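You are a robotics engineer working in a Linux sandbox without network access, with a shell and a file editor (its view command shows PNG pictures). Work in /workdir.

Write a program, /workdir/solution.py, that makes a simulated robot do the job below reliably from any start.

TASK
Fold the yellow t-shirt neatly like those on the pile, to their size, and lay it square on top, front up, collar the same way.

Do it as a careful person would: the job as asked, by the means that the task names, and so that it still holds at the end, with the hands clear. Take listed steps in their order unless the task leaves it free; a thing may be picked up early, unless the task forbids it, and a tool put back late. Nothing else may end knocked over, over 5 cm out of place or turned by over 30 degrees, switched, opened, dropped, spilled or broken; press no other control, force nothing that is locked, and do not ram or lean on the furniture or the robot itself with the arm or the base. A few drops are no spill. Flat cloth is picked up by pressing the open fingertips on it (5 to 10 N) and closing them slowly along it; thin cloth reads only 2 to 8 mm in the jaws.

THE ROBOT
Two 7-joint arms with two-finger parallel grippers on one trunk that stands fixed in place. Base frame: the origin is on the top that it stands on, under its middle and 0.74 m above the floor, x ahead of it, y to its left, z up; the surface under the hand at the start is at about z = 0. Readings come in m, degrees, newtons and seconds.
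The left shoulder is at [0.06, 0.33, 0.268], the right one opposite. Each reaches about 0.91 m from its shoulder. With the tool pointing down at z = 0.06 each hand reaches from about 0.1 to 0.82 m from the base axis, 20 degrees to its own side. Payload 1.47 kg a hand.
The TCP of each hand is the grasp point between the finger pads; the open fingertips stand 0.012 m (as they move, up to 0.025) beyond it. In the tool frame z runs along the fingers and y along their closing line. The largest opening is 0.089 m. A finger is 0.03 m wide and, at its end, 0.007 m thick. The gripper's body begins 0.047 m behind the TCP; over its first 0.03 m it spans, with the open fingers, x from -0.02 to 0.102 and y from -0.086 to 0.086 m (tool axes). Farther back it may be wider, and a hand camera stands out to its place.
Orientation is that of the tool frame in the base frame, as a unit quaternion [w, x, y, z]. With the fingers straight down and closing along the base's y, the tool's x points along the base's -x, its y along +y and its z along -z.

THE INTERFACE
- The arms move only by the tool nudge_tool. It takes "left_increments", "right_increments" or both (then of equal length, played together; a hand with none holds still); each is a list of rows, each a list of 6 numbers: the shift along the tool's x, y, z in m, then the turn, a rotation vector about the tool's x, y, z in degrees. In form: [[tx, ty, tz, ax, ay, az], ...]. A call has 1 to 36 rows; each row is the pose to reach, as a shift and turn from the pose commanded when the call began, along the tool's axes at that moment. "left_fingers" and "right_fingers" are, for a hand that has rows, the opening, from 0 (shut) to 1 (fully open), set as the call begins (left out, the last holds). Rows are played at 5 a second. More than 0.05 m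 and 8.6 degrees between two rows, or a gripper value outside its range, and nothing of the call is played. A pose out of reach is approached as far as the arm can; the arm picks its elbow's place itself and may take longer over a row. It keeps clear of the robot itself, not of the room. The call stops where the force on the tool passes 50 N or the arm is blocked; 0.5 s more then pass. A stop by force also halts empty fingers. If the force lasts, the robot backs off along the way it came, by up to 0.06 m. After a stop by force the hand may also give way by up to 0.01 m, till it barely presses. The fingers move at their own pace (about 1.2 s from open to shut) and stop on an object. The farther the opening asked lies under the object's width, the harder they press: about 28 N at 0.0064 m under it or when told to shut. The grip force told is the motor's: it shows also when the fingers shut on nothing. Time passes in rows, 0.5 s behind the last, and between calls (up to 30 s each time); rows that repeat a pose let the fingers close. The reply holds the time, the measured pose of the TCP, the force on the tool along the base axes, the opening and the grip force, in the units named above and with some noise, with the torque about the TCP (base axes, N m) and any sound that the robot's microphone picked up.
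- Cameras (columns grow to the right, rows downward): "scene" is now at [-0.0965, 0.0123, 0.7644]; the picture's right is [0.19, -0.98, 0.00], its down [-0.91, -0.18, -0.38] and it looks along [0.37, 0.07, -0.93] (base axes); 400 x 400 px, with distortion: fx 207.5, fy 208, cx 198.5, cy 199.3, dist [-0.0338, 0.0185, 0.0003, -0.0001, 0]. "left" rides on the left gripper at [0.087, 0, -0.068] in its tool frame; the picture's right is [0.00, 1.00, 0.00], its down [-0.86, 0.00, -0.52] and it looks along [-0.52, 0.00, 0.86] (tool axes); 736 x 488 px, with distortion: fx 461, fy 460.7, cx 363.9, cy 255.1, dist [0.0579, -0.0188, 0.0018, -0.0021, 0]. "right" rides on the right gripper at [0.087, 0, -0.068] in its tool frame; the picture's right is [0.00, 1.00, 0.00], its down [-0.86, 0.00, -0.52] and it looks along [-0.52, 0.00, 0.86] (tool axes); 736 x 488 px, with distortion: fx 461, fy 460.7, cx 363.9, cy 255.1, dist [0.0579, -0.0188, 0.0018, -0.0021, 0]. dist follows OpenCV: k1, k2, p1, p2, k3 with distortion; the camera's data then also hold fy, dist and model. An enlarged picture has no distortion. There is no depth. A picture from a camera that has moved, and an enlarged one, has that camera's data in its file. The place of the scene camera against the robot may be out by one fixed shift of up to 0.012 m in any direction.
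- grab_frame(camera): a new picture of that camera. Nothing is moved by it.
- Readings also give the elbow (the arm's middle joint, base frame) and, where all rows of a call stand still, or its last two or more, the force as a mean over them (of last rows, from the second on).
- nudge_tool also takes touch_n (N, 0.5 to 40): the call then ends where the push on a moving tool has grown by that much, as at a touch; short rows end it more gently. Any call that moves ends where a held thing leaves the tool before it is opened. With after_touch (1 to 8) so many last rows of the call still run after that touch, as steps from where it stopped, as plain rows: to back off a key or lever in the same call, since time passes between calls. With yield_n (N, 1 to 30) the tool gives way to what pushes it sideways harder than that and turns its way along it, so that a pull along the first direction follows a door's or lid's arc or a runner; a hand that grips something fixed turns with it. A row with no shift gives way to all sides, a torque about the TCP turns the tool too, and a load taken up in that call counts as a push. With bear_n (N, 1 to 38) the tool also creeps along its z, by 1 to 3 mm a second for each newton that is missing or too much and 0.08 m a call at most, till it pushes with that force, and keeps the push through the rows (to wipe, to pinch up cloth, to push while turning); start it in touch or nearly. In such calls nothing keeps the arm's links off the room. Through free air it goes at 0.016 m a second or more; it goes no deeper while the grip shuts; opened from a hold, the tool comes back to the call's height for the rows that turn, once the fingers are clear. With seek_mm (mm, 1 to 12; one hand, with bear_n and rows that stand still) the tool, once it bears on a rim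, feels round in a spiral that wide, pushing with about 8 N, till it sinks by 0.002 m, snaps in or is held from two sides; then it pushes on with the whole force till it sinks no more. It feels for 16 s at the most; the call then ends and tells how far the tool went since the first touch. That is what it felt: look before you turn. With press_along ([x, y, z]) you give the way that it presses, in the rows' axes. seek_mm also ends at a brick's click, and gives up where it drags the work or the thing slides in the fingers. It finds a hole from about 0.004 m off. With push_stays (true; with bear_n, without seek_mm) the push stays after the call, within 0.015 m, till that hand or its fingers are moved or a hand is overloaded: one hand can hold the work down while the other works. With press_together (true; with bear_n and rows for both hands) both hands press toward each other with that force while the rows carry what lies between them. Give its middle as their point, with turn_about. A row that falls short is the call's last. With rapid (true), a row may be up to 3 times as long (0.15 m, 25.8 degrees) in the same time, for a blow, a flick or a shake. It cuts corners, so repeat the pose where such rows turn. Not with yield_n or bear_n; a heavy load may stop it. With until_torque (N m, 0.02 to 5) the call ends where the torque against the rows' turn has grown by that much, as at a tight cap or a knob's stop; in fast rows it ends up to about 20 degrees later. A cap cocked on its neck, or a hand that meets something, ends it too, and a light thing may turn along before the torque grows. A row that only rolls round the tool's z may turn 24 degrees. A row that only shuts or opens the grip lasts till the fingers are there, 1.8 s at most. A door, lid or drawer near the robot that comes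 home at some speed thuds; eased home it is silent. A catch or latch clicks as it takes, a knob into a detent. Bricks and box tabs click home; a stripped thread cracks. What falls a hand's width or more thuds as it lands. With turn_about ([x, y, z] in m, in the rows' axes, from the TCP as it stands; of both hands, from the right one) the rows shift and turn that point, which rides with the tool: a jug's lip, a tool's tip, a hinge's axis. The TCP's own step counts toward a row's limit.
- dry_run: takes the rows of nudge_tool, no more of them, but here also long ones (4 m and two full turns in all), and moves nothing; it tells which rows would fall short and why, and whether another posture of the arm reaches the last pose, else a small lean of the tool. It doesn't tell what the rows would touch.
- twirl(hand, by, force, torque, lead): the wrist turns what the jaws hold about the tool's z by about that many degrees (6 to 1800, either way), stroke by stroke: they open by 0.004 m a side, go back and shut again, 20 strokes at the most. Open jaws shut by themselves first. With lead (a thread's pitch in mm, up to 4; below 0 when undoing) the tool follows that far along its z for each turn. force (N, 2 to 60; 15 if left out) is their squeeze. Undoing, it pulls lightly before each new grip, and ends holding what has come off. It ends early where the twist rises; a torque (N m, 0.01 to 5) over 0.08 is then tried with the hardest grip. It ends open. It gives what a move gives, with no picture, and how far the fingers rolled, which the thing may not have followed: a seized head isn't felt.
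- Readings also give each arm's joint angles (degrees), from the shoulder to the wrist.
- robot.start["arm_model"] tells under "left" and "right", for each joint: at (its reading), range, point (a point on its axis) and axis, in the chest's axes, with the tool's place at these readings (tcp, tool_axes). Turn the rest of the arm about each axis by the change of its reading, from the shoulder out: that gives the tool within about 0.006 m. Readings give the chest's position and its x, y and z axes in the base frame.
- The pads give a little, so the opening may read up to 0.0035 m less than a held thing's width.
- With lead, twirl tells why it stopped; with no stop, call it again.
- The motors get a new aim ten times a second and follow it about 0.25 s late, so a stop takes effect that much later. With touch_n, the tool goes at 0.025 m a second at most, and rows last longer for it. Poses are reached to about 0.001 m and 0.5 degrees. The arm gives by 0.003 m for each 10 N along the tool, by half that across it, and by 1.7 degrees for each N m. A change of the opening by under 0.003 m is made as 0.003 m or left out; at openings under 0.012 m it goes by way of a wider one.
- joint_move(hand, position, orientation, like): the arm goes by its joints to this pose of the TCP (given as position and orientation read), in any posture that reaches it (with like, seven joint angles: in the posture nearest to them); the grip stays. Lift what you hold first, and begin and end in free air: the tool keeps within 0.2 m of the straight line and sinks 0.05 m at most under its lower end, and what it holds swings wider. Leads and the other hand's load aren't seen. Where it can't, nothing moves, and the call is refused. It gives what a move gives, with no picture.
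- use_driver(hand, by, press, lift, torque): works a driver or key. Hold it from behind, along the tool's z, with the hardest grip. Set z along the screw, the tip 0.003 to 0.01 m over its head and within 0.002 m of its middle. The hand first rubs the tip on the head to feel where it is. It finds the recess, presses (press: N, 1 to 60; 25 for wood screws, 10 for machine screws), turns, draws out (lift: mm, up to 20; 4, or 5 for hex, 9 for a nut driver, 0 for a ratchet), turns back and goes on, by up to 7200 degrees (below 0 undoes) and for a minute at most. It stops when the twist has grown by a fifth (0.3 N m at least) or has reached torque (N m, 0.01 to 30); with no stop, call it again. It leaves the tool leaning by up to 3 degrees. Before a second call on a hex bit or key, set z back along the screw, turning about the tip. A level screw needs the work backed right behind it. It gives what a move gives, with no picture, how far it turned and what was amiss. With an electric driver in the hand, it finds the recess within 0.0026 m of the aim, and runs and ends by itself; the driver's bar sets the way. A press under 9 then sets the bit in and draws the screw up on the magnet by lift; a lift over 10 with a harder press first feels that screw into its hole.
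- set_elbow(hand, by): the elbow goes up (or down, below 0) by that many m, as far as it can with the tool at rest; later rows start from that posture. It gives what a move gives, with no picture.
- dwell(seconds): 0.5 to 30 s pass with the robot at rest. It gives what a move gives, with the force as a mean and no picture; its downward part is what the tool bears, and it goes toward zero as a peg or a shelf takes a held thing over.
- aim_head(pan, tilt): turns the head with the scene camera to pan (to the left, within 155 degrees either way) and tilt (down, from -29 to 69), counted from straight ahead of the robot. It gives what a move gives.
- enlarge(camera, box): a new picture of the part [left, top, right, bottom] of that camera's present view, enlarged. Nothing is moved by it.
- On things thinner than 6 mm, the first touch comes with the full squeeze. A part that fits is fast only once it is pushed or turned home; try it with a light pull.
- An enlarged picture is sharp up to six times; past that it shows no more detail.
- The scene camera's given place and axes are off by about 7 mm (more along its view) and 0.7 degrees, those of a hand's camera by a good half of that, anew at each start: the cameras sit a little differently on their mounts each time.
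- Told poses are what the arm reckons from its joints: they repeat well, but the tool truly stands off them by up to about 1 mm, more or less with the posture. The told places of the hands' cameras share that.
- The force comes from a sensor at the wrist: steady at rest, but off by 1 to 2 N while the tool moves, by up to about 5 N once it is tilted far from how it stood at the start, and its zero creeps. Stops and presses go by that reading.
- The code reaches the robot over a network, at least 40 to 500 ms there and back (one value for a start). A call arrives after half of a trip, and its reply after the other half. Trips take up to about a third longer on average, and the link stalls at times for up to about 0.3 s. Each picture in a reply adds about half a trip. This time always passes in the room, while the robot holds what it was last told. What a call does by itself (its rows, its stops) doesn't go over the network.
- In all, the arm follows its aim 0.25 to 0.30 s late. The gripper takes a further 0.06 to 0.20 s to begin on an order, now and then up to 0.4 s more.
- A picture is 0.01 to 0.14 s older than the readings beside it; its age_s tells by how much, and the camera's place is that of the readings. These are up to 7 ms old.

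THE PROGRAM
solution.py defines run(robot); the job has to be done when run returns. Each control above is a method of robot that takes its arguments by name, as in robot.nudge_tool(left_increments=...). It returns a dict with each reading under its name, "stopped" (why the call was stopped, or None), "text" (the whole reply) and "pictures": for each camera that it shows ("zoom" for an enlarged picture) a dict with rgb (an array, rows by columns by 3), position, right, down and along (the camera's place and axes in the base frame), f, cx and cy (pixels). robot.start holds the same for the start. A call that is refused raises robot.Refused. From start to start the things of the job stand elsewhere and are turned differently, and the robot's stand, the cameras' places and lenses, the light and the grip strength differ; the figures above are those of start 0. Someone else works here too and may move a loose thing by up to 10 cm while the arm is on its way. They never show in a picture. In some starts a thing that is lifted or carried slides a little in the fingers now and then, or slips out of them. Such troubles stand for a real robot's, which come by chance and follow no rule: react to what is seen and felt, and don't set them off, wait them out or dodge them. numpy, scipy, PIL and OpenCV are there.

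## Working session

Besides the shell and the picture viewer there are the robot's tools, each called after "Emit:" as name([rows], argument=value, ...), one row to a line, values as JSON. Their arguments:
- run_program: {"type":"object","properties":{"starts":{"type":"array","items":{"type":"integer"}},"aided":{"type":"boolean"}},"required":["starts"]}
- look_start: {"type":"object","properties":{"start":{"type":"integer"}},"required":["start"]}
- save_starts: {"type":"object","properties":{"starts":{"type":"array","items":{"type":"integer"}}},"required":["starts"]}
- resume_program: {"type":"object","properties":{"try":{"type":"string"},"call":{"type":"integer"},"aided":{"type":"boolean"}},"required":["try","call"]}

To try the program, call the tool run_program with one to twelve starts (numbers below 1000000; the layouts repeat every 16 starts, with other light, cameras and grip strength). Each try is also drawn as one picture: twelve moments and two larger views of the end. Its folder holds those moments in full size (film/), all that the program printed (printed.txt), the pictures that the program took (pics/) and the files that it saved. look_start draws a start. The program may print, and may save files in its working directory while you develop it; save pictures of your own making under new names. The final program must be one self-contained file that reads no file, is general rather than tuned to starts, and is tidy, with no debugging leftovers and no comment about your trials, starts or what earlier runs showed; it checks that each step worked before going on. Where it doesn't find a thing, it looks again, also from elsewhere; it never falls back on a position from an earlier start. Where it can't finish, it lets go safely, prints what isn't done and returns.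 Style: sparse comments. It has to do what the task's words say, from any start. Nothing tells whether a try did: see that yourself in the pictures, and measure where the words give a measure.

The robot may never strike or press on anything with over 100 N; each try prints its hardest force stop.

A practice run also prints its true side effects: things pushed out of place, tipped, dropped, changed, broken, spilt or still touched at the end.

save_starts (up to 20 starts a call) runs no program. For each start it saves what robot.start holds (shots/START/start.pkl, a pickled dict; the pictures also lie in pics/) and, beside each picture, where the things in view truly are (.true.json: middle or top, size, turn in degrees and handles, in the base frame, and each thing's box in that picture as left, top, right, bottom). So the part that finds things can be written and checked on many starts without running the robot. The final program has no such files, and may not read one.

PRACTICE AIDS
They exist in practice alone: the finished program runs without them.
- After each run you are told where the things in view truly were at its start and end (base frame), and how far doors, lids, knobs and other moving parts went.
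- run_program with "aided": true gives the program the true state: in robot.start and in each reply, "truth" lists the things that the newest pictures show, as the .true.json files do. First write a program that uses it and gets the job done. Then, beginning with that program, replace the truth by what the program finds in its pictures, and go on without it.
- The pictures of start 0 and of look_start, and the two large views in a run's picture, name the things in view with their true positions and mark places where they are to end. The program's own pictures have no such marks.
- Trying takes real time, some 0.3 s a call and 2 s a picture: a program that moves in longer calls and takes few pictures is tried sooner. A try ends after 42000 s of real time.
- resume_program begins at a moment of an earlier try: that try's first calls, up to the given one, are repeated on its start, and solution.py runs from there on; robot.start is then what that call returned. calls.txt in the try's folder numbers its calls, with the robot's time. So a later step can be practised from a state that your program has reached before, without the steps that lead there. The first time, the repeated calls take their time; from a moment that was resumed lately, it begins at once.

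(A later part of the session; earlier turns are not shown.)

View /tmp/m.png

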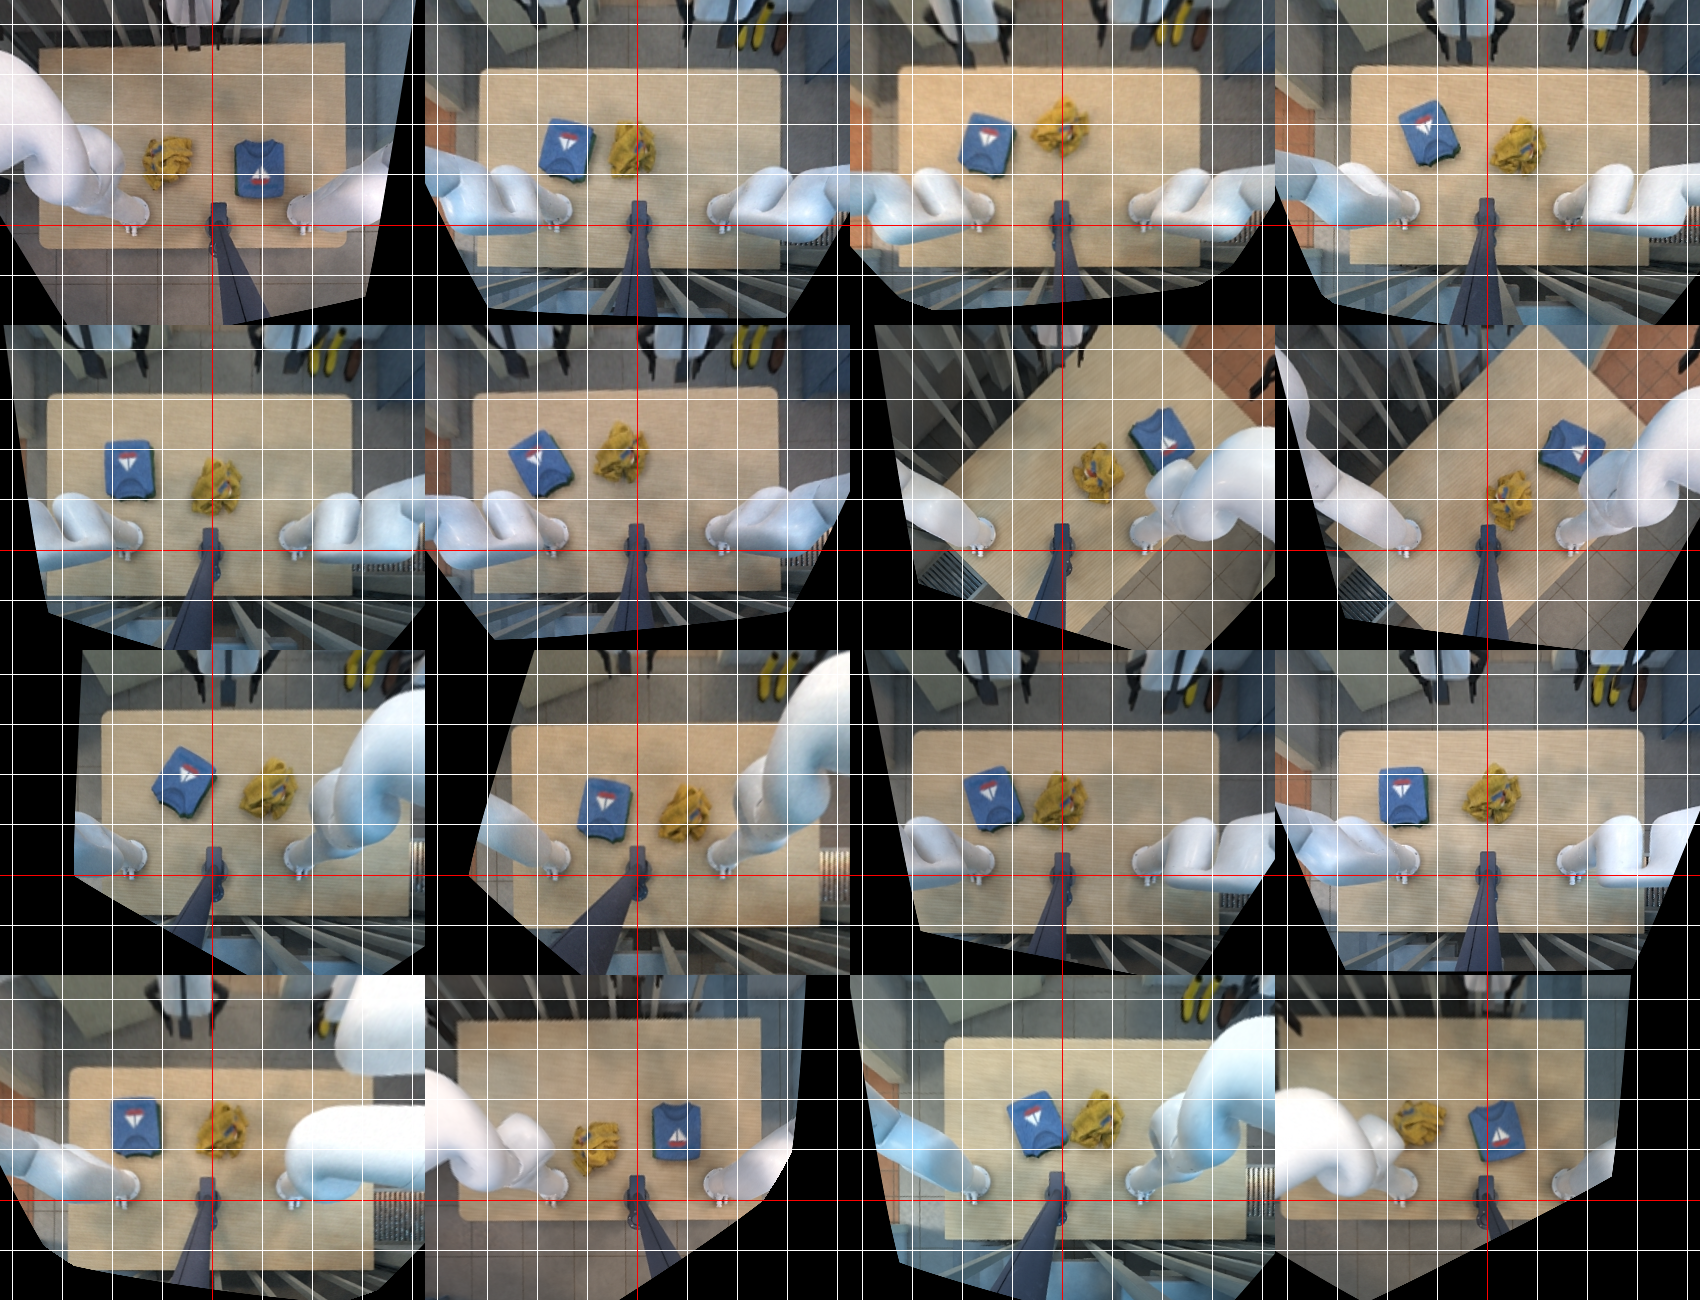

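```bash
cd /workdir/dev; cat > lib0.py <<'E'
import time
import numpy as np, cv2
from scipy.spatial.transform import Rotation as Rot, Slerp

HANDS = ("left", "right")

def tool(yaw=0.0, pitch=0.0, roll=0.0):
    """down; yaw about z; pitch>0: fingers lean toward heading yaw"""
    return Rot.from_euler("ZYX", [yaw, -pitch, roll], degrees=True) * Rot.from_quat([0, 1, 0, 0])

class Bot:
    def __init__(s, robot):
        s.r = robot; s.last = robot.start; s.t0 = time.time()
    def pos(s, h): return np.array(s.last[h + "_position"], float)
    def rot(s, h):
        w, x, y, z = s.last[h + "_orientation"]; return Rot.from_quat([x, y, z, w])
    def do(s, name, **k):
        out = getattr(s.r, name)(**k)
        if "left_position" in out: s.last = out
        return out
    def show(s, tag=""):
        l = s.last
        print(tag, "t=%.1f real=%.0f" % (l["time_s"], time.time() - s.t0), l["stopped"],
              *["\n   %s %s F%s w%.4f g%.1f q%s" % (h[0], l[h + "_position"], l[h + "_force"], l[h + "_width"], l[h + "_grip_force"], l[h + "_joint angles"]) for h in HANDS])
    def play(s, paths, fingers=None, **opt):
        n = max(len(p) for p in paths.values())
        for i in range(0, n, 36):
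            k = dict(opt)
            for h, p in paths.items():
                p = (list(p) + [p[-1]] * n)[:n]
                P, R = s.pos(h), s.rot(h)
                k[h + "_increments"] = [[*map(float, R.inv().apply(np.array(q) - P)), *map(float, (R.inv() * r).as_rotvec(degrees=True))] for q, r in p[i:i + 36]]
                if fingers and h in fingers: k[h + "_fingers"] = fingers[h]
            out = s.do("nudge_tool", **k)
            if out["stopped"]: break
        return out
    def path(s, goals, step=0.045, turn=8.0):
        """goals: hand -> list of (pos, rot or None)"""
        cur = {h: (s.pos(h), s.rot(h)) for h in goals}
        paths = {h: [] for h in goals}
        for i in range(max(len(g) for g in goals.values())):
            nxt = {}; n = 1
            for h, g in goals.items():
                p, r = g[min(i, len(g) - 1)]
                p = cur[h][0] if p is None else np.array(p, float); r = cur[h][1] if r is None else r
                nxt[h] = (p, r)
                n = max(n, np.ceil(np.linalg.norm(p - cur[h][0]) / step), np.ceil(np.degrees((cur[h][1].inv() * r).magnitude()) / turn))
            for h in goals:
                (p0, r0), (p1, r1) = cur[h], nxt[h]
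                rv = (r0.inv() * r1).as_rotvec()
                for t in np.arange(1, n + 1) / n:
                    paths[h].append((p0 + t * (p1 - p0), r0 * Rot.from_rotvec(t * rv)))
            cur = nxt
        return paths
    def go(s, goals, fingers=None, step=0.045, turn=8.0, **opt):
        goals = {h: g if isinstance(g, list) else [g] for h, g in goals.items()}
        return s.play(s.path(goals, step, turn), fingers, **opt)
    def hold(s, hands, n, fingers=None, **opt):
        return s.play({h: [(s.pos(h), s.rot(h))] * n for h in hands}, fingers, **opt)
    def pic(s, cam):
        return s.do("grab_frame", camera=cam)["pictures"][cam]
    def zoom(s, cam, box):
        return s.do("enlarge", camera=cam, box=[int(b) for b in box])["pictures"]["zoom"]

def project(c, P):
    P=np.asarray(P,float)-np.asarray(c['position'])
    x=P@np.asarray(c['right']); y=P@np.asarray(c['down']); z=P@np.asarray(c['along'])
    x=x/z;y=y/z
    r2=x*x+y*y
    if c.get('dist') is not None:
        k1,k2,p1,p2,k3=c['dist']
        s=1+k1*r2+k2*r2*r2+k3*r2**3
        x,y=x*s+2*p1*x*y+p2*(r2+2*x*x), y*s+p1*(r2+2*y*y)+2*p2*x*y
    return np.stack([c['f']*x+c['cx'], c.get('fy',c['f'])*y+c['cy']],-1)
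E
cat > e1.py <<'E'
def run(robot):
    b = Bot(robot)
    print(robot.start.get("truth"))
    T = {t["name"]: t for t in (robot.start["truth"]["things"] if isinstance(robot.start["truth"], dict) else robot.start["truth"])}
    c = np.array(T["yellow t-shirt"]["centre"]); p = np.array(T["folded blue t-shirt"]["centre"])
    sc = robot.start["pictures"]["scene"]
    for q in (c, p):
        u, v = project(sc, q)
        z = b.zoom("scene", [u - 40, v - 40, u + 40, v + 40])
        print({k: (v.shape if k == "rgb" else v) for k, v in z.items()})
    b.show("zoomed")
    o = b.go({"right": ([c[0] + 0.03, c[1], 0.27], tool(0, -31)), "left": ([p[0] + 0.03, p[1]+0.03, 0.27], tool(0, -31))})
    print(o["text"]); print(o.keys(), o["pictures"].keys())
    b.show("look")
    b.pic("right"); b.pic("left")
    b.show("pics")
    b.go({"right": ([c[0], c[1], 0.13], tool()), "left": ([0.35, 0.45, 0.3], tool())})
    b.show("above")
    o = b.go({"right": ([c[0], c[1], 0.0], tool())}, touch_n=3)
    print(o["text"])
    b.show("touch")
    b.hold(["right"], 8, {"right": 0})
    b.show("shut")
    b.go({"right": ([0.35, c[1], 0.55], tool())})
    b.show("lifted")
    b.do("aim_head", pan=0, tilt=45)
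    b.pic("scene")
    o = b.pic("right")
    b.show("end")
    print(b.last.get("truth"))
E
cat lib0.py e1.py > ../solution.py
```

```text
(no output)
```

Emit:
run_program(starts=[1], aided=true)

```text
start 1: the program ran to its end; ended at 18 s after 12 calls; force stops 0; side effects: child tee is still touched; picture: runs/003_start1/film.png
truly, at the start (base frame, m): yellow t-shirt middle [0.288, 0.033, 0.031], its own corners (two of the hem, then the upper outer ends) [[0.314, 0.054, 0.008], [0.288, 0.052, 0.001], [0.205, 0.096, 0.001], [0.346, -0.053, 0.002]], the middle of its top edge [0.252, 0.003, 0.002], 21% lying open; folded blue t-shirt middle [0.286, 0.284, 0.031], turned 76.0 degrees; folded green t-shirt middle [0.276, 0.284, 0.01], turned 73.0 degrees
truly, at the end (base frame, m): yellow t-shirt middle [0.346, 0.033, 0.504], its own corners (two of the hem, then the upper outer ends) [[0.381, 0.036, 0.514], [0.349, 0.029, 0.497], [0.255, 0.041, 0.419], [0.337, 0.039, 0.446]], the middle of its top edge [0.314, 0.029, 0.496], 13% lying open; folded blue t-shirt middle [0.286, 0.284, 0.031], turned 76.0 degrees; folded green t-shirt middle [0.276, 0.284, 0.01], turned 73.0 degrees
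35.2, 92.6, -164.9]
left_elbow: [-0.062, 0.514, 0.4681]
right_position: [0.288, 0.0338, 0.0274]
right_orientation: [0.0, 0.001, 1.0, 0.001]
right_force: [0.4, 0.5, 1.8]
right_wrist_torque: [-0.02, 0.02, 0.01]
right_width: 0.0887
right_grip_force: 0.1
right_joint angles: [71.4, 14.5, -12.9, 137.6, 6.9, 28.3, -127.1]
right_elbow: [0.1098, -0.217, 0.5391]
right joints allow a turn about the tool's z of: [340.0, -50.0]
chest position: [0.0002, -0.0, 0.268]
chest axes: [[1.0, 0.0, 0.0], [0.0, 1.0, 0.0], [0.0, 0.0, 1.0]]
head pan, tilt: [-1.8, 62.1]
stopped in row 3 (right hand): the force on the tool changed by as much as was asked; the commanded pose now lies on the row's line, as far along as the tool got
touch t=9.3 real=126 stopped in row 3 (right hand): the force on the tool changed by as much as was asked; the commanded pose now lies on the row's line, as far along as the tool got 
   l [0.3511, 0.4492, 0.3] F[-0.1, 0.0, 0.1] w0.0887 g0.1 q[46.9, -54.7, -45.0, 131.7, -35.2, 92.6, -164.9] 
   r [0.288, 0.0338, 0.0274] F[0.4, 0.5, 1.8] w0.0887 g0.1 q[71.4, 14.5, -12.9, 137.6, 6.9, 28.3, -127.1]
shut t=13.5 real=375 None 
   l [0.3511, 0.4492, 0.3] F[-0.3, -0.1, 0.0] w0.0887 g0.1 q[46.9, -54.7, -45.0, 131.7, -35.2, 92.6, -164.9] 
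   r [0.2894, 0.0367, 0.0354] F[0.2, -0.7, 15.0] w0.0216 g26.2 q[71.3, 13.6, -12.8, 137.1, 6.4, 29.3, -126.7]
lifted t=17.0 real=633 None 
   l [0.3511, 0.4492, 0.2999] F[-0.2, -0.1, 0.1] w0.0887 g0.1 q[46.9, -54.7, -45.0, 131.7, -35.2, 92.6, -164.9] 
   r [0.3498, 0.0305, 0.5416] F[0.1, 0.0, -0.6] w0.0192 g26.2 q[55.5, 26.0, -12.7, 24.2, 7.5, 130.3, -131.0]
end t=18.3 real=698 None 
   l [0.3511, 0.4492, 0.2999] F[-0.4, 0.0, -0.2] w0.0887 g0.2 q[46.9, -54.7, -45.0, 131.7, -35.2, 92.6, -164.9] 
   r [0.3499, 0.0308, 0.5412] F[0.3, 0.0, -0.8] w0.0192 g26.0 q[55.5, 26.1, -12.7, 24.2, 7.5, 130.3, -131.0]
[{'name': 'yellow t-shirt', 'centre': [0.346, 0.034, 0.505], 'corners': [[0.432, 0.072, 0.529], [0.241, 0.089, 0.483], [0.244, 0.005, 0.463], [0.431, 0.01, 0.483]], 'top_z': 0.587, 'own_corners': [[0.381, 0.036, 0.514], [0.349, 0.029, 0.497], [0.255, 0.042, 0.42], [0.337, 0.039, 0.446]], 'lies_open': 0.13, 'neck': [0.314, 0.029, 0.496]}, {'name': 'folded blue t-shirt', 'centre': [0.286, 0.284, 0.031], 'size': [0.189, 0.229, 0.021], 'yaw': 76.0, 'tilt': 0, 'foot_top_z': [0.021, 0.042]}, {'name': 'folded green t-shirt', 'centre': [0.276, 0.284, 0.01], 'size': [0.189, 0.229, 0.021], 'yaw': 73.0, 'tilt': 0, 'foot_top_z': [-0.002, 0.022]}]
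```

```bash
cd /workdir; ls -R runs/003_start1; cat runs/003_start1/calls.txt | cut -c1-300; head -60 runs/003_start1/printed.txt | cut -c1-400
```

```text
runs/003_start1:
calls.txt
film
film.png
pics
printed.txt
solution.py

runs/003_start1/film:
00_0s.png
01_0s.png
02_9s.png
03_9s.png
04_9s.png
05_17s.png
06_17s.png
07_18s.png
08_18s.png
09_18s.png
10_18s.png
11_18s.png

runs/003_start1/pics:
000_left.json
000_left.png
000_right.json
000_right.png
000_scene.json
000_scene.png
001_zoom.json
001_zoom.png
002_zoom.json
002_zoom.png
004_right.json
004_right.png
005_left.json
005_left.png
013_scene.json
013_scene.png
014_right.json
014_right.png
1 0.1 s enlarge
2 0.1 s enlarge
3 1.8 s nudge_tool
4 1.8 s grab_frame
5 1.9 s grab_frame
6 4.2 s nudge_tool
7 9.3 s nudge_tool
8 13.5 s nudge_tool
9 17.0 s nudge_tool
10 18.3 s aim_head
11 18.3 s grab_frame
12 18.4 s grab_frame
[{'name': 'yellow t-shirt', 'centre': [0.288, 0.033, 0.031], 'corners': [[0.405, -0.008, 0.019], [0.364, 0.082, 0.074], [0.186, 0.109, 0.002], [0.215, -0.043, 0.001]], 'top_z': 0.1, 'own_corners': [[0.314, 0.054, 0.008], [0.288, 0.052, 0.001], [0.205, 0.096, 0.001], [0.346, -0.053, 0.002]], 'lies_open': 0.21, 'neck': [0.252, 0.003, 0.002]}, {'name': 'folded blue t-shirt', 'centre': [0.286, 0.284, 
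{'position': array([-0.0864, -0.0024,  0.7713]), 'right': array([-0.0321, -0.9995,  0.    ]), 'down': array([-0.8833,  0.0284, -0.4679]), 'along': array([ 0.4677, -0.015 , -0.8838]), 'f': 919.7, 'cx': 257.6, 'cy': 181.4, 'age_s': 0.039, 'rgb': (400, 400, 3)}
{'position': array([-0.0864, -0.0024,  0.7713]), 'right': array([-0.0321, -0.9995,  0.    ]), 'down': array([-0.8833,  0.0284, -0.4679]), 'along': array([ 0.4677, -0.015 , -0.8838]), 'f': 910.2, 'cx': 530.9, 'cy': 171.8, 'age_s': 0.053, 'rgb': (400, 400, 3)}
zoomed t=0.0 real=2 None 
   l [0.4605, 0.2048, 0.3077] F[0.0, 0.0, 0.0] w0.0887 g0.1 q[70.6, -17.7, -46.3, 115.8, -13.1, 77.0, -151.3] 
   r [0.3623, -0.1488, 0.3616] F[0.0, 0.0, 0.0] w0.0887 g0.0 q[57.5, -25.8, -20.1, 118.0, -8.7, 86.5, -140.1]
time_s: 1.8
left_position: [0.3158, 0.3136, 0.27]
left_orientation: [-0.266, -0.001, 0.964, 0.0]
left_force: [-0.6, 1.4, -0.4]
left_wrist_torque: [-0.16, -0.07, 0.11]
left_width: 0.0887
left_grip_force: 0.0
left_joint angles: [64.0, -28.5, -51.6, 125.4, -11.2, 103.1, -157.7]
left_elbow: [0.0481, 0.448, 0.5411]
right_position: [0.3185, 0.0338, 0.2703]
right_orientation: [-0.264, -0.001, 0.965, -0.003]
right_force: [0.1, 0.0, -0.3]
right_wrist_torque: [0.01, 0.03, 0.0]
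right_width: 0.0887
right_grip_force: 0.0
right_joint angles: [61.0, 12.3, -20.0, 96.2, 23.5, 96.5, -141.9]
right_elbow: [0.1291, -0.2418, 0.5439]
left joints allow a turn about the tool's z of: [100.0, -350.0]
right joints allow a turn about the tool's z of: [350.0, -30.0]
chest position: [0.0002, -0.0, 0.268]
chest axes: [[1.0, 0.0001, 0.0], [-0.0001, 1.0, 0.0], [0.0, 0.0, 1.0]]
head pan, tilt: [-1.8, 62.1]
dict_keys(['stopped', 'text', 'time_s', 'left_position', 'left_orientation', 'left_force', 'left_wrist_torque', 'left_width', 'left_grip_force', 'left_joint angles', 'left_elbow', 'right_position', 'right_orientation', 'right_force', 'right_wrist_torque', 'right_width', 'right_grip_force', 'right_joint angles', 'right_elbow', "left joints allow a turn about the tool's z of", "right joints allow a 
look t=1.8 real=8 None 
   l [0.3158, 0.3136, 0.27] F[-0.6, 1.4, -0.4] w0.0887 g0.0 q[64.0, -28.5, -51.6, 125.4, -11.2, 103.1, -157.7] 
   r [0.3185, 0.0338, 0.2703] F[0.1, 0.0, -0.3] w0.0887 g0.0 q[61.0, 12.3, -20.0, 96.2, 23.5, 96.5, -141.9]
pics t=1.8 real=11 None 
   l [0.3158, 0.3136, 0.27] F[-0.6, 1.4, -0.4] w0.0887 g0.0 q[64.0, -28.5, -51.6, 125.4, -11.2, 103.1, -157.7] 
   r [0.3185, 0.0338, 0.2703] F[0.1, 0.0, -0.3] w0.0887 g0.0 q[61.0, 12.3, -20.0, 96.2, 23.5, 96.5, -141.9]
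above t=4.2 real=20 None 
   l [0.3512, 0.4491, 0.2999] F[-0.1, -0.1, 0.2] w0.0887 g0.0 q[46.9, -54.7, -45.0, 131.7, -35.2, 92.6, -164.9] 
   r [0.2869, 0.0331, 0.1302] F[0.4, 0.2, -0.2] w0.0887 g0.0 q[69.8, 0.1, -12.0, 134.2, 0.7, 45.7, -122.4]
time_s: 9.3
left_position: [0.3511, 0.4492, 0.3]
left_orientation: [0.001, -0.001, 1.0, -0.001]
left_force: [-0.1, 0.0, 0.1]
left_wrist_torque: [-0.01, -0.02, 0.0]
left_width: 0.0887
left_grip_force: 0.1
left_joint angles: [46.9, -54.7, -45.0, 131.7, -35.2, 92.6, -164.9]
left_elbow: [-0.062, 0.514, 0.4681]
right_position: [0.288, 0.0338, 0.0274]
right_orientation: [0.0, 0.001, 1.0, 0.001]
right_force: [0.4, 0.5, 1.8]
right_wrist_torque: [-0.02, 0.02, 0.01]
right_width: 0.0887
right_grip_force: 0.1
right_joint angles: [71.4, 14.5, -12.9, 137.6, 6.9, 28.3, -127.1]
right_elbow: [0.1098, -0.217, 0.5391]
right joints allow a turn about the tool's z of: [340.0, -50.0]
chest position: [0.0002, -0.0, 0.268]
chest axes: [[1.0, 0.0, 0.0], [0.0, 1.0, 0.0], [0.0, 0.0, 1.0]]
head pan, tilt: [-1.8, 62.1]
stopped in row 3 (right hand): the force on the tool changed by as much as was asked; the commanded pose now lies on the row's line, as far along as the tool got
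```

View /workdir/runs/003_start1/film.png

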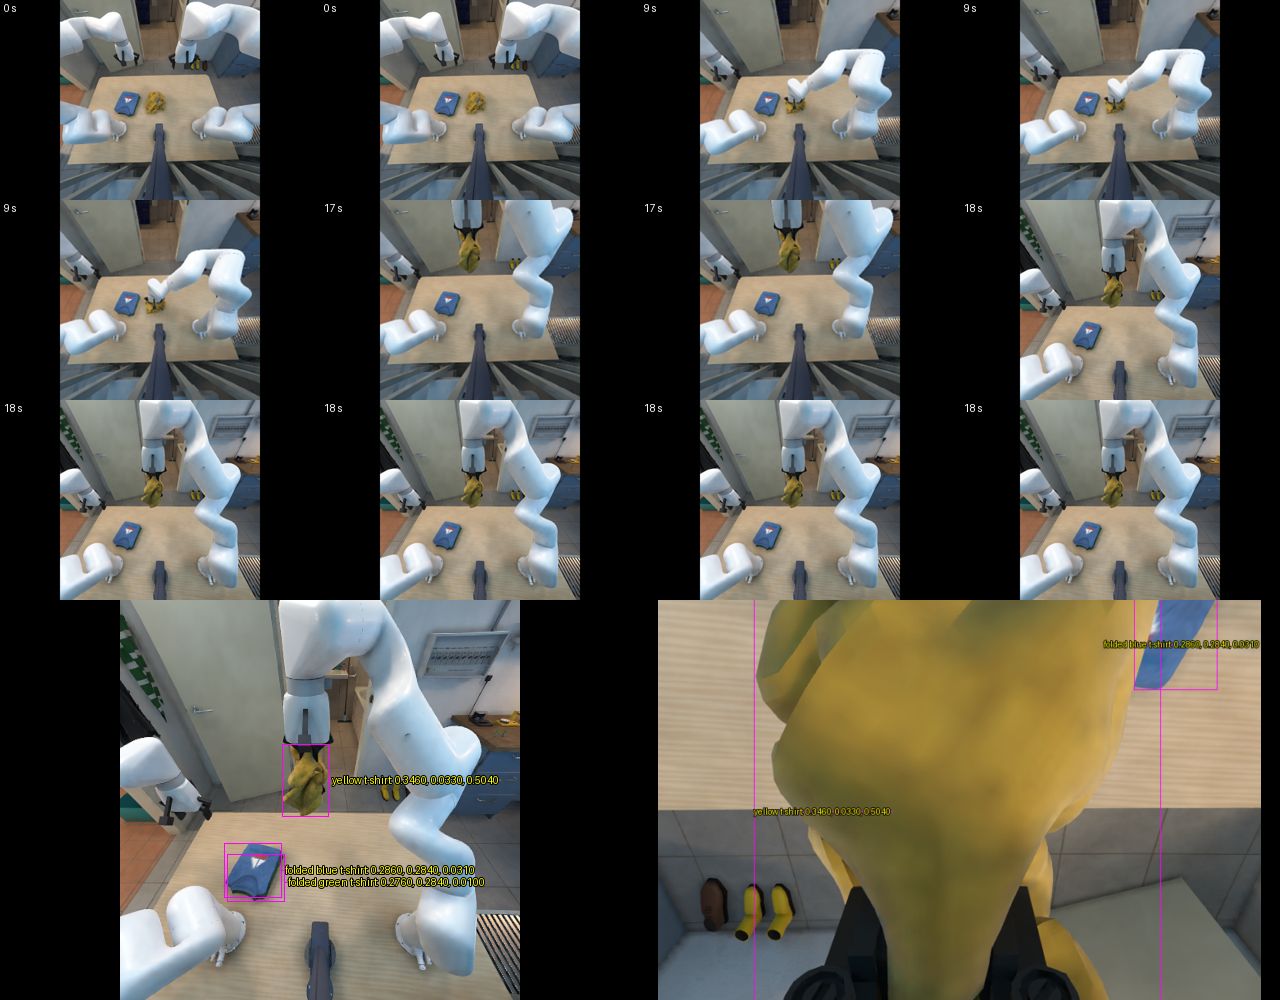

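```bash
cd /workdir/runs/003_start1/pics; python3 -c "
import cv2,numpy as np
a=[cv2.imread(f) for f in ['004_right.png','005_left.png']]
b=[cv2.resize(cv2.imread(f),(736,736),interpolation=cv2.INTER_CUBIC) for f in ['001_zoom.png','002_zoom.png']]
cv2.imwrite('/tmp/m.png',np.vstack([np.hstack(a),np.hstack(b)]))"; cat 004_right.json; tail -3 ../printed.txt | cut -c1-200; grep -n "dict_keys" ../printed.txt
```

```text
{"position": [0.2754, 0.0337, 0.3727], "right": [-0.0026, 1.0, -0.0015], "down": [1.0, 0.0027, 0.0085], "along": [0.0085, -0.0014, -1.0], "f": 461.0, "cx": 363.9, "cy": 255.1, "fy": 460.7, "dist": [0.0579, -0.0188, 0.0018, -0.0021, 0], "model": "radial", "age_s": 0.04}   l [0.3511, 0.4492, 0.2999] F[-0.4, 0.0, -0.2] w0.0887 g0.2 q[46.9, -54.7, -45.0, 131.7, -35.2, 92.6, -164.9] 
   r [0.3499, 0.0308, 0.5412] F[0.3, 0.0, -0.8] w0.0192 g26.0 q[55.5, 26.1, -12.7, 24.2, 7.5, 130.3, -131.0]
[{'name': 'yellow t-shirt', 'centre': [0.346, 0.034, 0.505], 'corners': [[0.432, 0.072, 0.529], [0.241, 0.089, 0.483], [0.244, 0.005, 0.463], [0.431, 0.01, 0.483]], 'top_z': 0.587, 'own_corners': [[0.
29:dict_keys(['stopped', 'text', 'time_s', 'left_position', 'left_orientation', 'left_force', 'left_wrist_torque', 'left_width', 'left_grip_force', 'left_joint angles', 'left_elbow', 'right_position', 'right_orientation', 'right_force', 'right_wrist_torque', 'right_width', 'right_grip_force', 'right_joint angles', 'right_elbow', "left joints allow a turn about the tool's z of", "right joints allow a turn about the tool's z of", 'chest position', 'chest axes', 'head pan, tilt', 'truth', 'pictures']) dict_keys([])
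```

View /tmp/m.png

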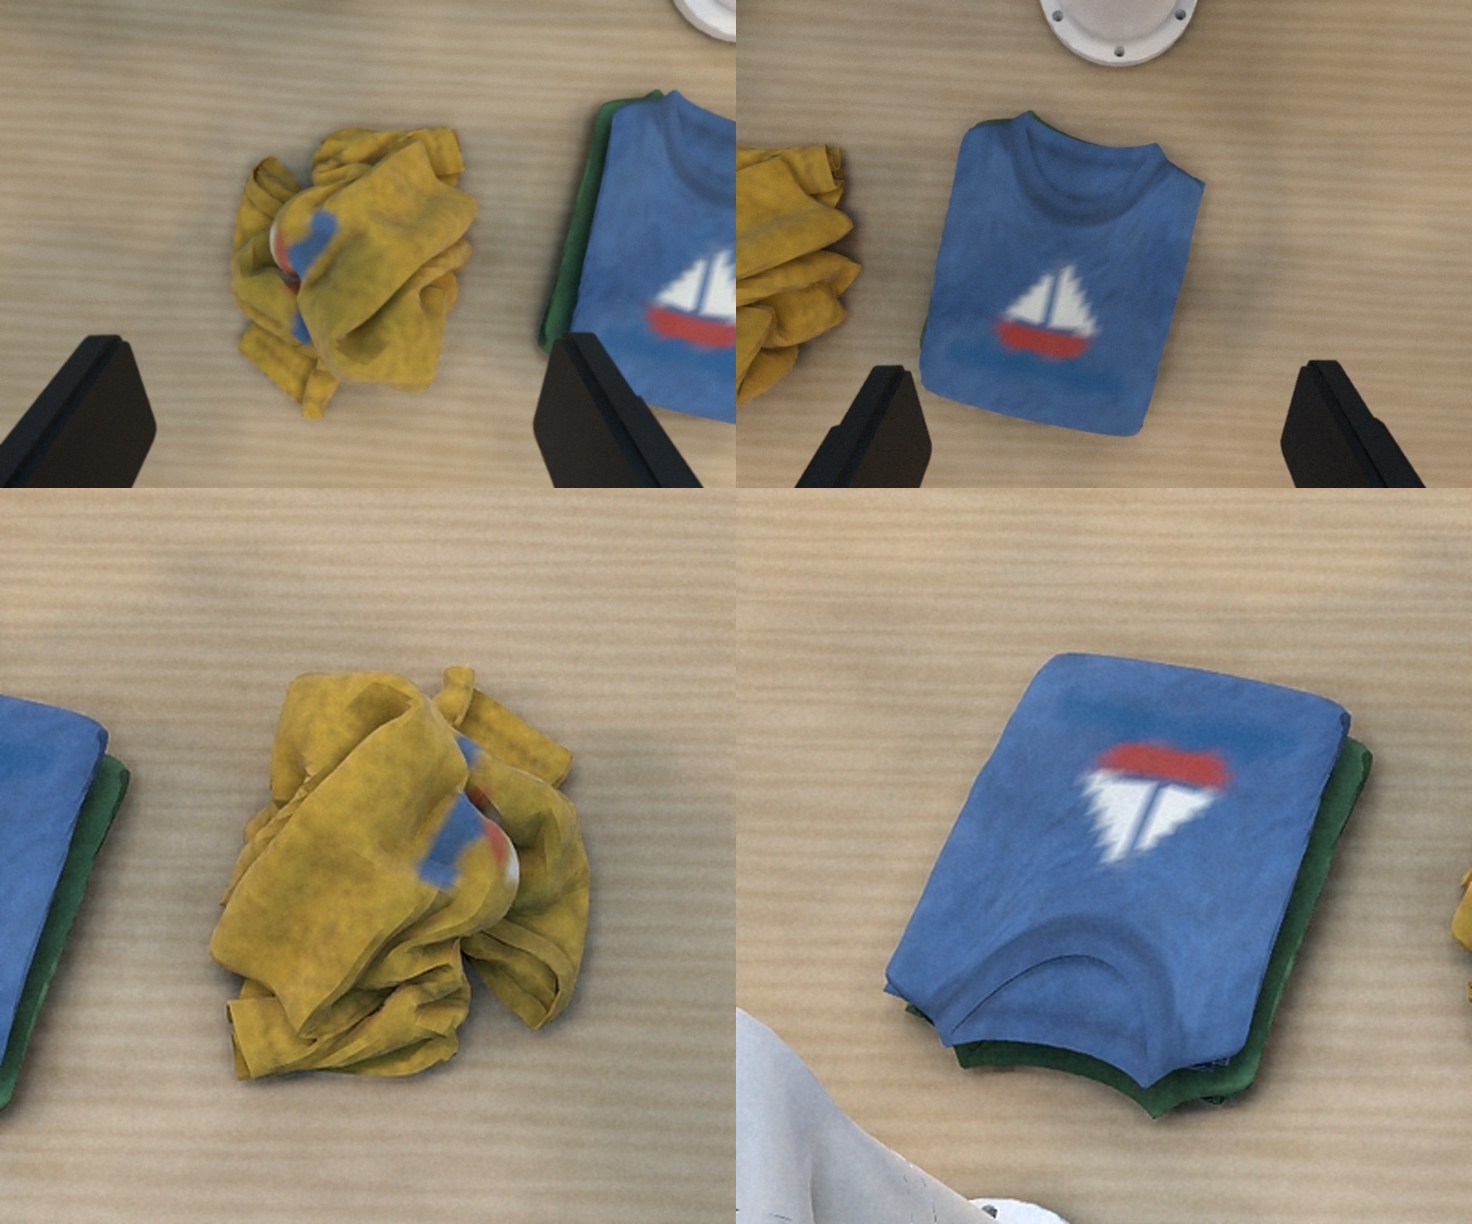

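Emit:
run_program(starts=[1,4,11], aided=true)

```text
start 1: the program ran to its end; ended at 15 s after 13 calls; force stops 0; side effects: none; picture: runs/004_start1/film.png
truly, at the start (base frame, m): yellow t-shirt middle [0.288, 0.033, 0.031], its own corners (two of the hem, then the upper outer ends) [[0.314, 0.054, 0.008], [0.288, 0.052, 0.001], [0.205, 0.096, 0.001], [0.346, -0.053, 0.002]], the middle of its top edge [0.252, 0.003, 0.002], 21% lying open; folded blue t-shirt middle [0.286, 0.284, 0.031], turned 76.0 degrees; folded green t-shirt middle [0.276, 0.284, 0.01], turned 73.0 degrees
truly, at the end (base frame, m): yellow t-shirt middle [0.288, 0.033, 0.031], its own corners (two of the hem, then the upper outer ends) [[0.314, 0.054, 0.008], [0.288, 0.052, 0.001], [0.205, 0.096, 0.001], [0.346, -0.053, 0.002]], the middle of its top edge [0.252, 0.003, 0.002], 21% lying open; folded blue t-shirt middle [0.286, 0.284, 0.031], turned 76.0 degrees; folded green t-shirt middle [0.276, 0.284, 0.01], turned 73.0 degrees
.42263343259992 {'left': array([0.21455838, 0.08874484, 0.001     ]), 'right': array([ 0.3392903 , -0.04305113,  0.002     ])}
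turned t=3.2 real=17 None 
   l [0.3502, 0.1994, 0.2499] F[0.0, 0.3, 0.3] w0.0452 g0.0 q[122.4, -89.1, -49.7, 134.5, -59.0, 116.9, -175.3] 
   r [0.3505, -0.1997, 0.2499] F[0.0, -0.1, -0.3] w0.0452 g0.0 q[139.2, -105.6, -40.9, 132.0, -65.3, 135.9, -175.2]
down t=4.2 real=24 None 
   l [0.3046, 0.1629, 0.2197] F[-0.4, -0.2, 0.2] w0.0452 g0.0 q[123.5, -87.0, -52.9, 142.2, -57.3, 109.5, -156.6] 
   r [0.3476, -0.1687, 0.2336] F[0.3, -0.1, -0.1] w0.0452 g0.0 q[155.4, -115.6, -34.9, 131.4, -72.4, 147.3, -175.2]
bear t=5.2 real=29 None 
   l [0.3042, 0.1628, 0.2158] F[-0.4, 0.1, 0.2] w0.0452 g0.0 q[123.0, -87.6, -53.3, 142.9, -57.9, 109.0, -156.7] 
   r [0.346, -0.1691, 0.2303] F[0.1, -0.1, -0.1] w0.0452 g0.1 q[155.0, -116.2, -35.3, 132.1, -72.5, 147.2, -175.2]
['chest position: [0.0002, -0.0, 0.268]', 'chest axes: [[1.0, 0.0, 0.0], [0.0, 1.0, 0.0], [0.0, 0.0, 1.0]]', 'head pan, tilt: [-1.8, 62.1]']
shut t=6.8 real=39 None 
   l [0.3044, 0.1626, 0.2137] F[0.0, 0.0, 0.3] w0.0000 g22.7 q[122.9, -87.7, -53.6, 143.1, -58.1, 108.9, -156.7] 
   r [0.3457, -0.1686, 0.2302] F[0.3, -0.1, 0.0] w0.0000 g21.3 q[155.0, -116.1, -35.4, 132.2, -72.5, 147.1, -175.1]
lifted t=7.6 real=45 None 
   l [0.2862, 0.1485, 0.2005] F[0.0, 0.3, 0.0] w0.0000 g22.7 q[123.5, -86.2, -55.1, 146.0, -58.0, 105.3, -149.2] 
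   r [0.3457, -0.1685, 0.2302] F[0.1, 0.0, -0.1] w0.0000 g21.8 q[155.0, -116.1, -35.4, 132.2, -72.5, 147.1, -175.1]
{'name': 'yellow t-shirt', 'centre': [0.288, 0.033, 0.031], 'corners': [[0.405, -0.008, 0.019], [0.364, 0.082, 0.074], [0.186, 0.109, 0.002], [0.215, -0.043, 0.001]], 'top_z': 0.1, 'own_corners': [[0.314, 0.054, 0.008], [0.288, 0.052, 0.001], [0.205, 0.096, 0.001], [0.346, -0.053, 0.002]], 'lies_open': 0.21, 'neck': [0.252, 0.003, 0.002]}
taut t=15.2 real=84 None 
   l [0.3333, 0.1936, 0.3407] F[-0.4, -0.2, 0.1] w0.0000 g22.5 q[125.0, -76.8, -41.4, 122.5, -47.6, 119.4, -159.3] 
   r [0.3591, -0.2612, 0.3302] F[0.0, 0.2, -0.5] w0.0000 g21.2 q[153.5, -103.6, -20.3, 117.5, -58.1, 156.7, -175.4]
{'name': 'yellow t-shirt', 'centre': [0.288, 0.033, 0.031], 'corners': [[0.405, -0.008, 0.019], [0.364, 0.082, 0.074], [0.186, 0.109, 0.002], [0.215, -0.043, 0.001]], 'top_z': 0.1, 'own_corners': [[0.314, 0.054, 0.008], [0.288, 0.052, 0.001], [0.205, 0.096, 0.001], [0.346, -0.053, 0.002]], 'lies_open': 0.21, 'neck': [0.252, 0.003, 0.002]}
wall 17:48:48

start 4: the program ran to its end; ended at 21 s after 13 calls; force stops 0; side effects: none; picture: runs/004_start4/film.png
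truly, at the start (base frame, m): yellow t-shirt middle [0.245, -0.019, 0.031], its own corners (two of the hem, then the upper outer ends) [[0.275, -0.003, 0.008], [0.249, 0.0, 0.001], [0.176, 0.059, 0.001], [0.285, -0.114, 0.002]], the middle of its top edge [0.204, -0.041, 0.002], 21% lying open; folded blue t-shirt middle [0.313, 0.312, 0.031], turned 93.0 degrees; folded green t-shirt middle [0.302, 0.307, 0.01], turned 90.0 degrees
truly, at the end (base frame, m): yellow t-shirt middle [0.245, -0.019, 0.031], its own corners (two of the hem, then the upper outer ends) [[0.275, -0.003, 0.008], [0.249, 0.0, 0.001], [0.176, 0.059, 0.001], [0.285, -0.114, 0.002]], the middle of its top edge [0.204, -0.041, 0.002], 21% lying open; folded blue t-shirt middle [0.313, 0.312, 0.031], turned 93.0 degrees; folded green t-shirt middle [0.302, 0.307, 0.01], turned 90.0 degrees
725677292 {'left': array([0.18395089, 0.05001204, 0.001     ]), 'right': array([ 0.28034332, -0.10294038,  0.002     ])}
turned t=3.4 real=18 None 
   l [0.35, 0.1999, 0.2498] F[0.0, 0.0, -0.6] w0.0300 g0.0 q[122.5, -89.2, -49.6, 134.4, -58.9, 117.1, -175.2] 
   r [0.3506, -0.1999, 0.2496] F[0.4, 0.1, -0.2] w0.0296 g0.1 q[139.0, -105.6, -41.0, 132.1, -65.4, 135.8, -175.3]
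down t=5.0 real=28 None 
   l [0.2661, 0.125, 0.205] F[0.1, 0.1, -0.1] w0.0300 g0.0 q[128.7, -84.1, -54.6, 145.7, -56.8, 103.9, -148.8] 
   r [0.3251, -0.1669, 0.2211] F[0.1, -0.1, 0.1] w0.0296 g0.0 q[151.4, -115.5, -38.8, 136.1, -69.7, 143.3, -175.0]
bear t=6.5 real=37 None 
   l [0.2668, 0.1249, 0.198] F[0.0, -0.2, -0.3] w0.0300 g0.0 q[128.2, -84.6, -55.7, 146.4, -57.8, 103.3, -149.0] 
   r [0.3243, -0.1667, 0.2177] F[0.2, -0.1, 0.1] w0.0296 g0.1 q[151.0, -116.0, -39.2, 136.7, -70.1, 143.2, -175.1]
['chest position: [0.0001, 0.0001, 0.2681]', 'chest axes: [[1.0, 0.0, 0.0], [0.0, 1.0, 0.0], [0.0, 0.0, 1.0]]', 'head pan, tilt: [-15.8, 66.4]']
shut t=8.2 real=46 None 
   l [0.2665, 0.1249, 0.1957] F[-0.1, -0.2, -0.5] w0.0000 g19.9 q[128.1, -84.7, -56.0, 146.7, -58.0, 103.1, -149.0] 
   r [0.3233, -0.1665, 0.2177] F[0.1, -0.1, 0.1] w0.0000 g19.9 q[151.0, -115.9, -39.3, 136.8, -70.0, 143.1, -174.9]
lifted t=9.3 real=54 None 
   l [0.2391, 0.1004, 0.1809] F[-0.4, 0.2, -0.3] w0.0000 g19.4 q[131.9, -80.9, -58.5, 148.6, -58.1, 98.0, -139.9] 
   r [0.3235, -0.1664, 0.2177] F[0.0, -0.1, 0.1] w0.0000 g20.7 q[151.1, -115.9, -39.3, 136.7, -70.0, 143.1, -174.9]
{'name': 'yellow t-shirt', 'centre': [0.245, -0.019, 0.031], 'corners': [[0.33, 0.014, 0.074], [0.161, 0.076, 0.002], [0.159, -0.079, 0.001], [0.352, -0.082, 0.019]], 'top_z': 0.101, 'own_corners': [[0.275, -0.003, 0.008], [0.249, 0.0, 0.001], [0.176, 0.059, 0.001], [0.285, -0.114, 0.002]], 'lies_open': 0.21, 'neck': [0.204, -0.041, 0.002]}
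taut t=19.6 real=100 None 
   l [0.3098, 0.1713, 0.3301] F[-0.2, 0.1, -0.9] w0.0000 g19.7 q[127.7, -76.9, -41.6, 125.9, -46.6, 117.3, -154.7] 
   r [0.3488, -0.2686, 0.3321] F[0.5, 0.3, 0.0] w0.0000 g20.0 q[152.7, -103.5, -19.8, 118.4, -55.0, 156.7, -175.4]
{'name': 'yellow t-shirt', 'centre': [0.245, -0.019, 0.031], 'corners': [[0.33, 0.014, 0.074], [0.161, 0.076, 0.002], [0.159, -0.079, 0.001], [0.352, -0.082, 0.019]], 'top_z': 0.101, 'own_corners': [[0.275, -0.003, 0.008], [0.249, 0.0, 0.001], [0.176, 0.059, 0.001], [0.285, -0.114, 0.002]], 'lies_open': 0.21, 'neck': [0.204, -0.041, 0.002]}
wall 17:49:06

start 11: the program ran to its end; ended at 16 s after 13 calls; force stops 0; side effects: none; picture: runs/004_start11/film.png
truly, at the start (base frame, m): yellow t-shirt middle [0.306, -0.014, 0.031], its own corners (two of the hem, then the upper outer ends) [[0.339, -0.012, 0.008], [0.316, 0.002, 0.001], [0.272, 0.084, 0.001], [0.306, -0.118, 0.002]], the middle of its top edge [0.259, -0.019, 0.002], 22% lying open; folded blue t-shirt middle [0.301, 0.326, 0.031], turned 92.0 degrees; folded green t-shirt middle [0.291, 0.321, 0.01], turned 90.0 degrees
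truly, at the end (base frame, m): yellow t-shirt middle [0.306, -0.014, 0.031], its own corners (two of the hem, then the upper outer ends) [[0.339, -0.012, 0.008], [0.316, 0.002, 0.001], [0.272, 0.084, 0.001], [0.306, -0.118, 0.002]], the middle of its top edge [0.259, -0.019, 0.002], 22% lying open
wall 17:47:19
dir 99.5526526744461 {'left': array([0.27593327, 0.07266292, 0.001     ]), 'right': array([ 0.306, -0.106,  0.002])}
turned t=3.9 real=19 None 
   l [0.3499, 0.2, 0.2512] F[-0.1, 0.5, -0.4] w0.0600 g0.0 q[122.9, -89.6, -49.4, 134.2, -58.9, 117.5, -175.4] 
   r [0.3496, -0.2, 0.2502] F[0.0, 0.0, 0.1] w0.0600 g0.0 q[138.9, -105.3, -41.1, 132.3, -65.2, 135.7, -175.3]
down t=6.3 real=32 None 
   l [0.2765, 0.0729, 0.1154] F[-0.1, 0.5, -0.1] w0.0600 g0.1 q[137.5, -88.4, -72.5, 145.9, -74.5, 98.3, -155.6] 
   r [0.3048, -0.1053, 0.1387] F[0.3, -0.1, 0.3] w0.0600 g0.0 q[145.0, -115.6, -59.5, 143.2, -81.9, 128.5, -175.4]
bear t=7.7 real=40 None 
   l [0.2767, 0.0729, 0.1082] F[0.0, 0.4, 0.1] w0.0600 g0.0 q[137.2, -88.5, -73.8, 146.3, -75.6, 97.6, -155.7] 
   r [0.3035, -0.1052, 0.133] F[0.0, 0.1, 0.2] w0.0600 g0.1 q[144.3, -116.2, -60.6, 143.8, -82.8, 128.2, -175.6]
['chest position: [0.0, -0.0001, 0.2679]', 'chest axes: [[1.0, 0.0, 0.0], [0.0, 1.0, 0.0], [0.0, 0.0, 1.0]]', 'head pan, tilt: [0.2, 65.8]']
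shut t=9.6 real=50 None 
   l [0.2768, 0.0728, 0.1061] F[0.1, 0.2, 0.4] w0.0000 g17.7 q[137.1, -88.6, -74.2, 146.4, -75.9, 97.4, -155.7] 
   r [0.3032, -0.1042, 0.1311] F[0.3, 0.0, 0.0] w0.0000 g16.6 q[144.2, -116.2, -61.1, 144.0, -83.1, 127.9, -175.7]
lifted t=12.4 real=65 None 
   l [0.3771, 0.1093, 0.4803] F[-0.4, 0.1, -0.2] w0.0000 g18.2 q[175.3, -70.1, -27.6, 76.6, -72.6, 152.6, -175.5] 
   r [0.3715, -0.254, 0.4459] F[0.2, 0.1, 0.2] w0.0000 g15.8 q[154.8, -81.1, -19.9, 93.4, -58.4, 156.7, -175.7]
{'name': 'yellow t-shirt', 'centre': [0.306, -0.014, 0.031], 'corners': [[0.397, -0.017, 0.074], [0.264, 0.105, 0.002], [0.203, -0.037, 0.001], [0.38, -0.114, 0.019]], 'top_z': 0.1, 'own_corners': [[0.339, -0.012, 0.008], [0.316, 0.002, 0.001], [0.272, 0.084, 0.001], [0.306, -0.118, 0.002]], 'lies_open': 0.22, 'neck': [0.259, -0.019, 0.002]}
taut t=15.3 real=85 None 
   l [0.3789, 0.1415, 0.4804] F[0.2, 0.2, -0.5] w0.0000 g18.0 q[172.4, -71.8, -24.5, 78.8, -71.0, 155.3, -174.9] 
   r [0.3717, -0.2536, 0.4455] F[0.0, 0.3, -0.2] w0.0000 g16.8 q[154.8, -81.1, -20.0, 93.4, -58.4, 156.7, -175.7]
{'name': 'yellow t-shirt', 'centre': [0.306, -0.014, 0.031], 'corners': [[0.397, -0.017, 0.074], [0.264, 0.105, 0.002], [0.203, -0.037, 0.001], [0.38, -0.114, 0.019]], 'top_z': 0.1, 'own_corners': [[0.339, -0.012, 0.008], [0.316, 0.002, 0.001], [0.272, 0.084, 0.001], [0.306, -0.118, 0.002]], 'lies_open': 0.22, 'neck': [0.259, -0.019, 0.002]}
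wall 17:48:50
```

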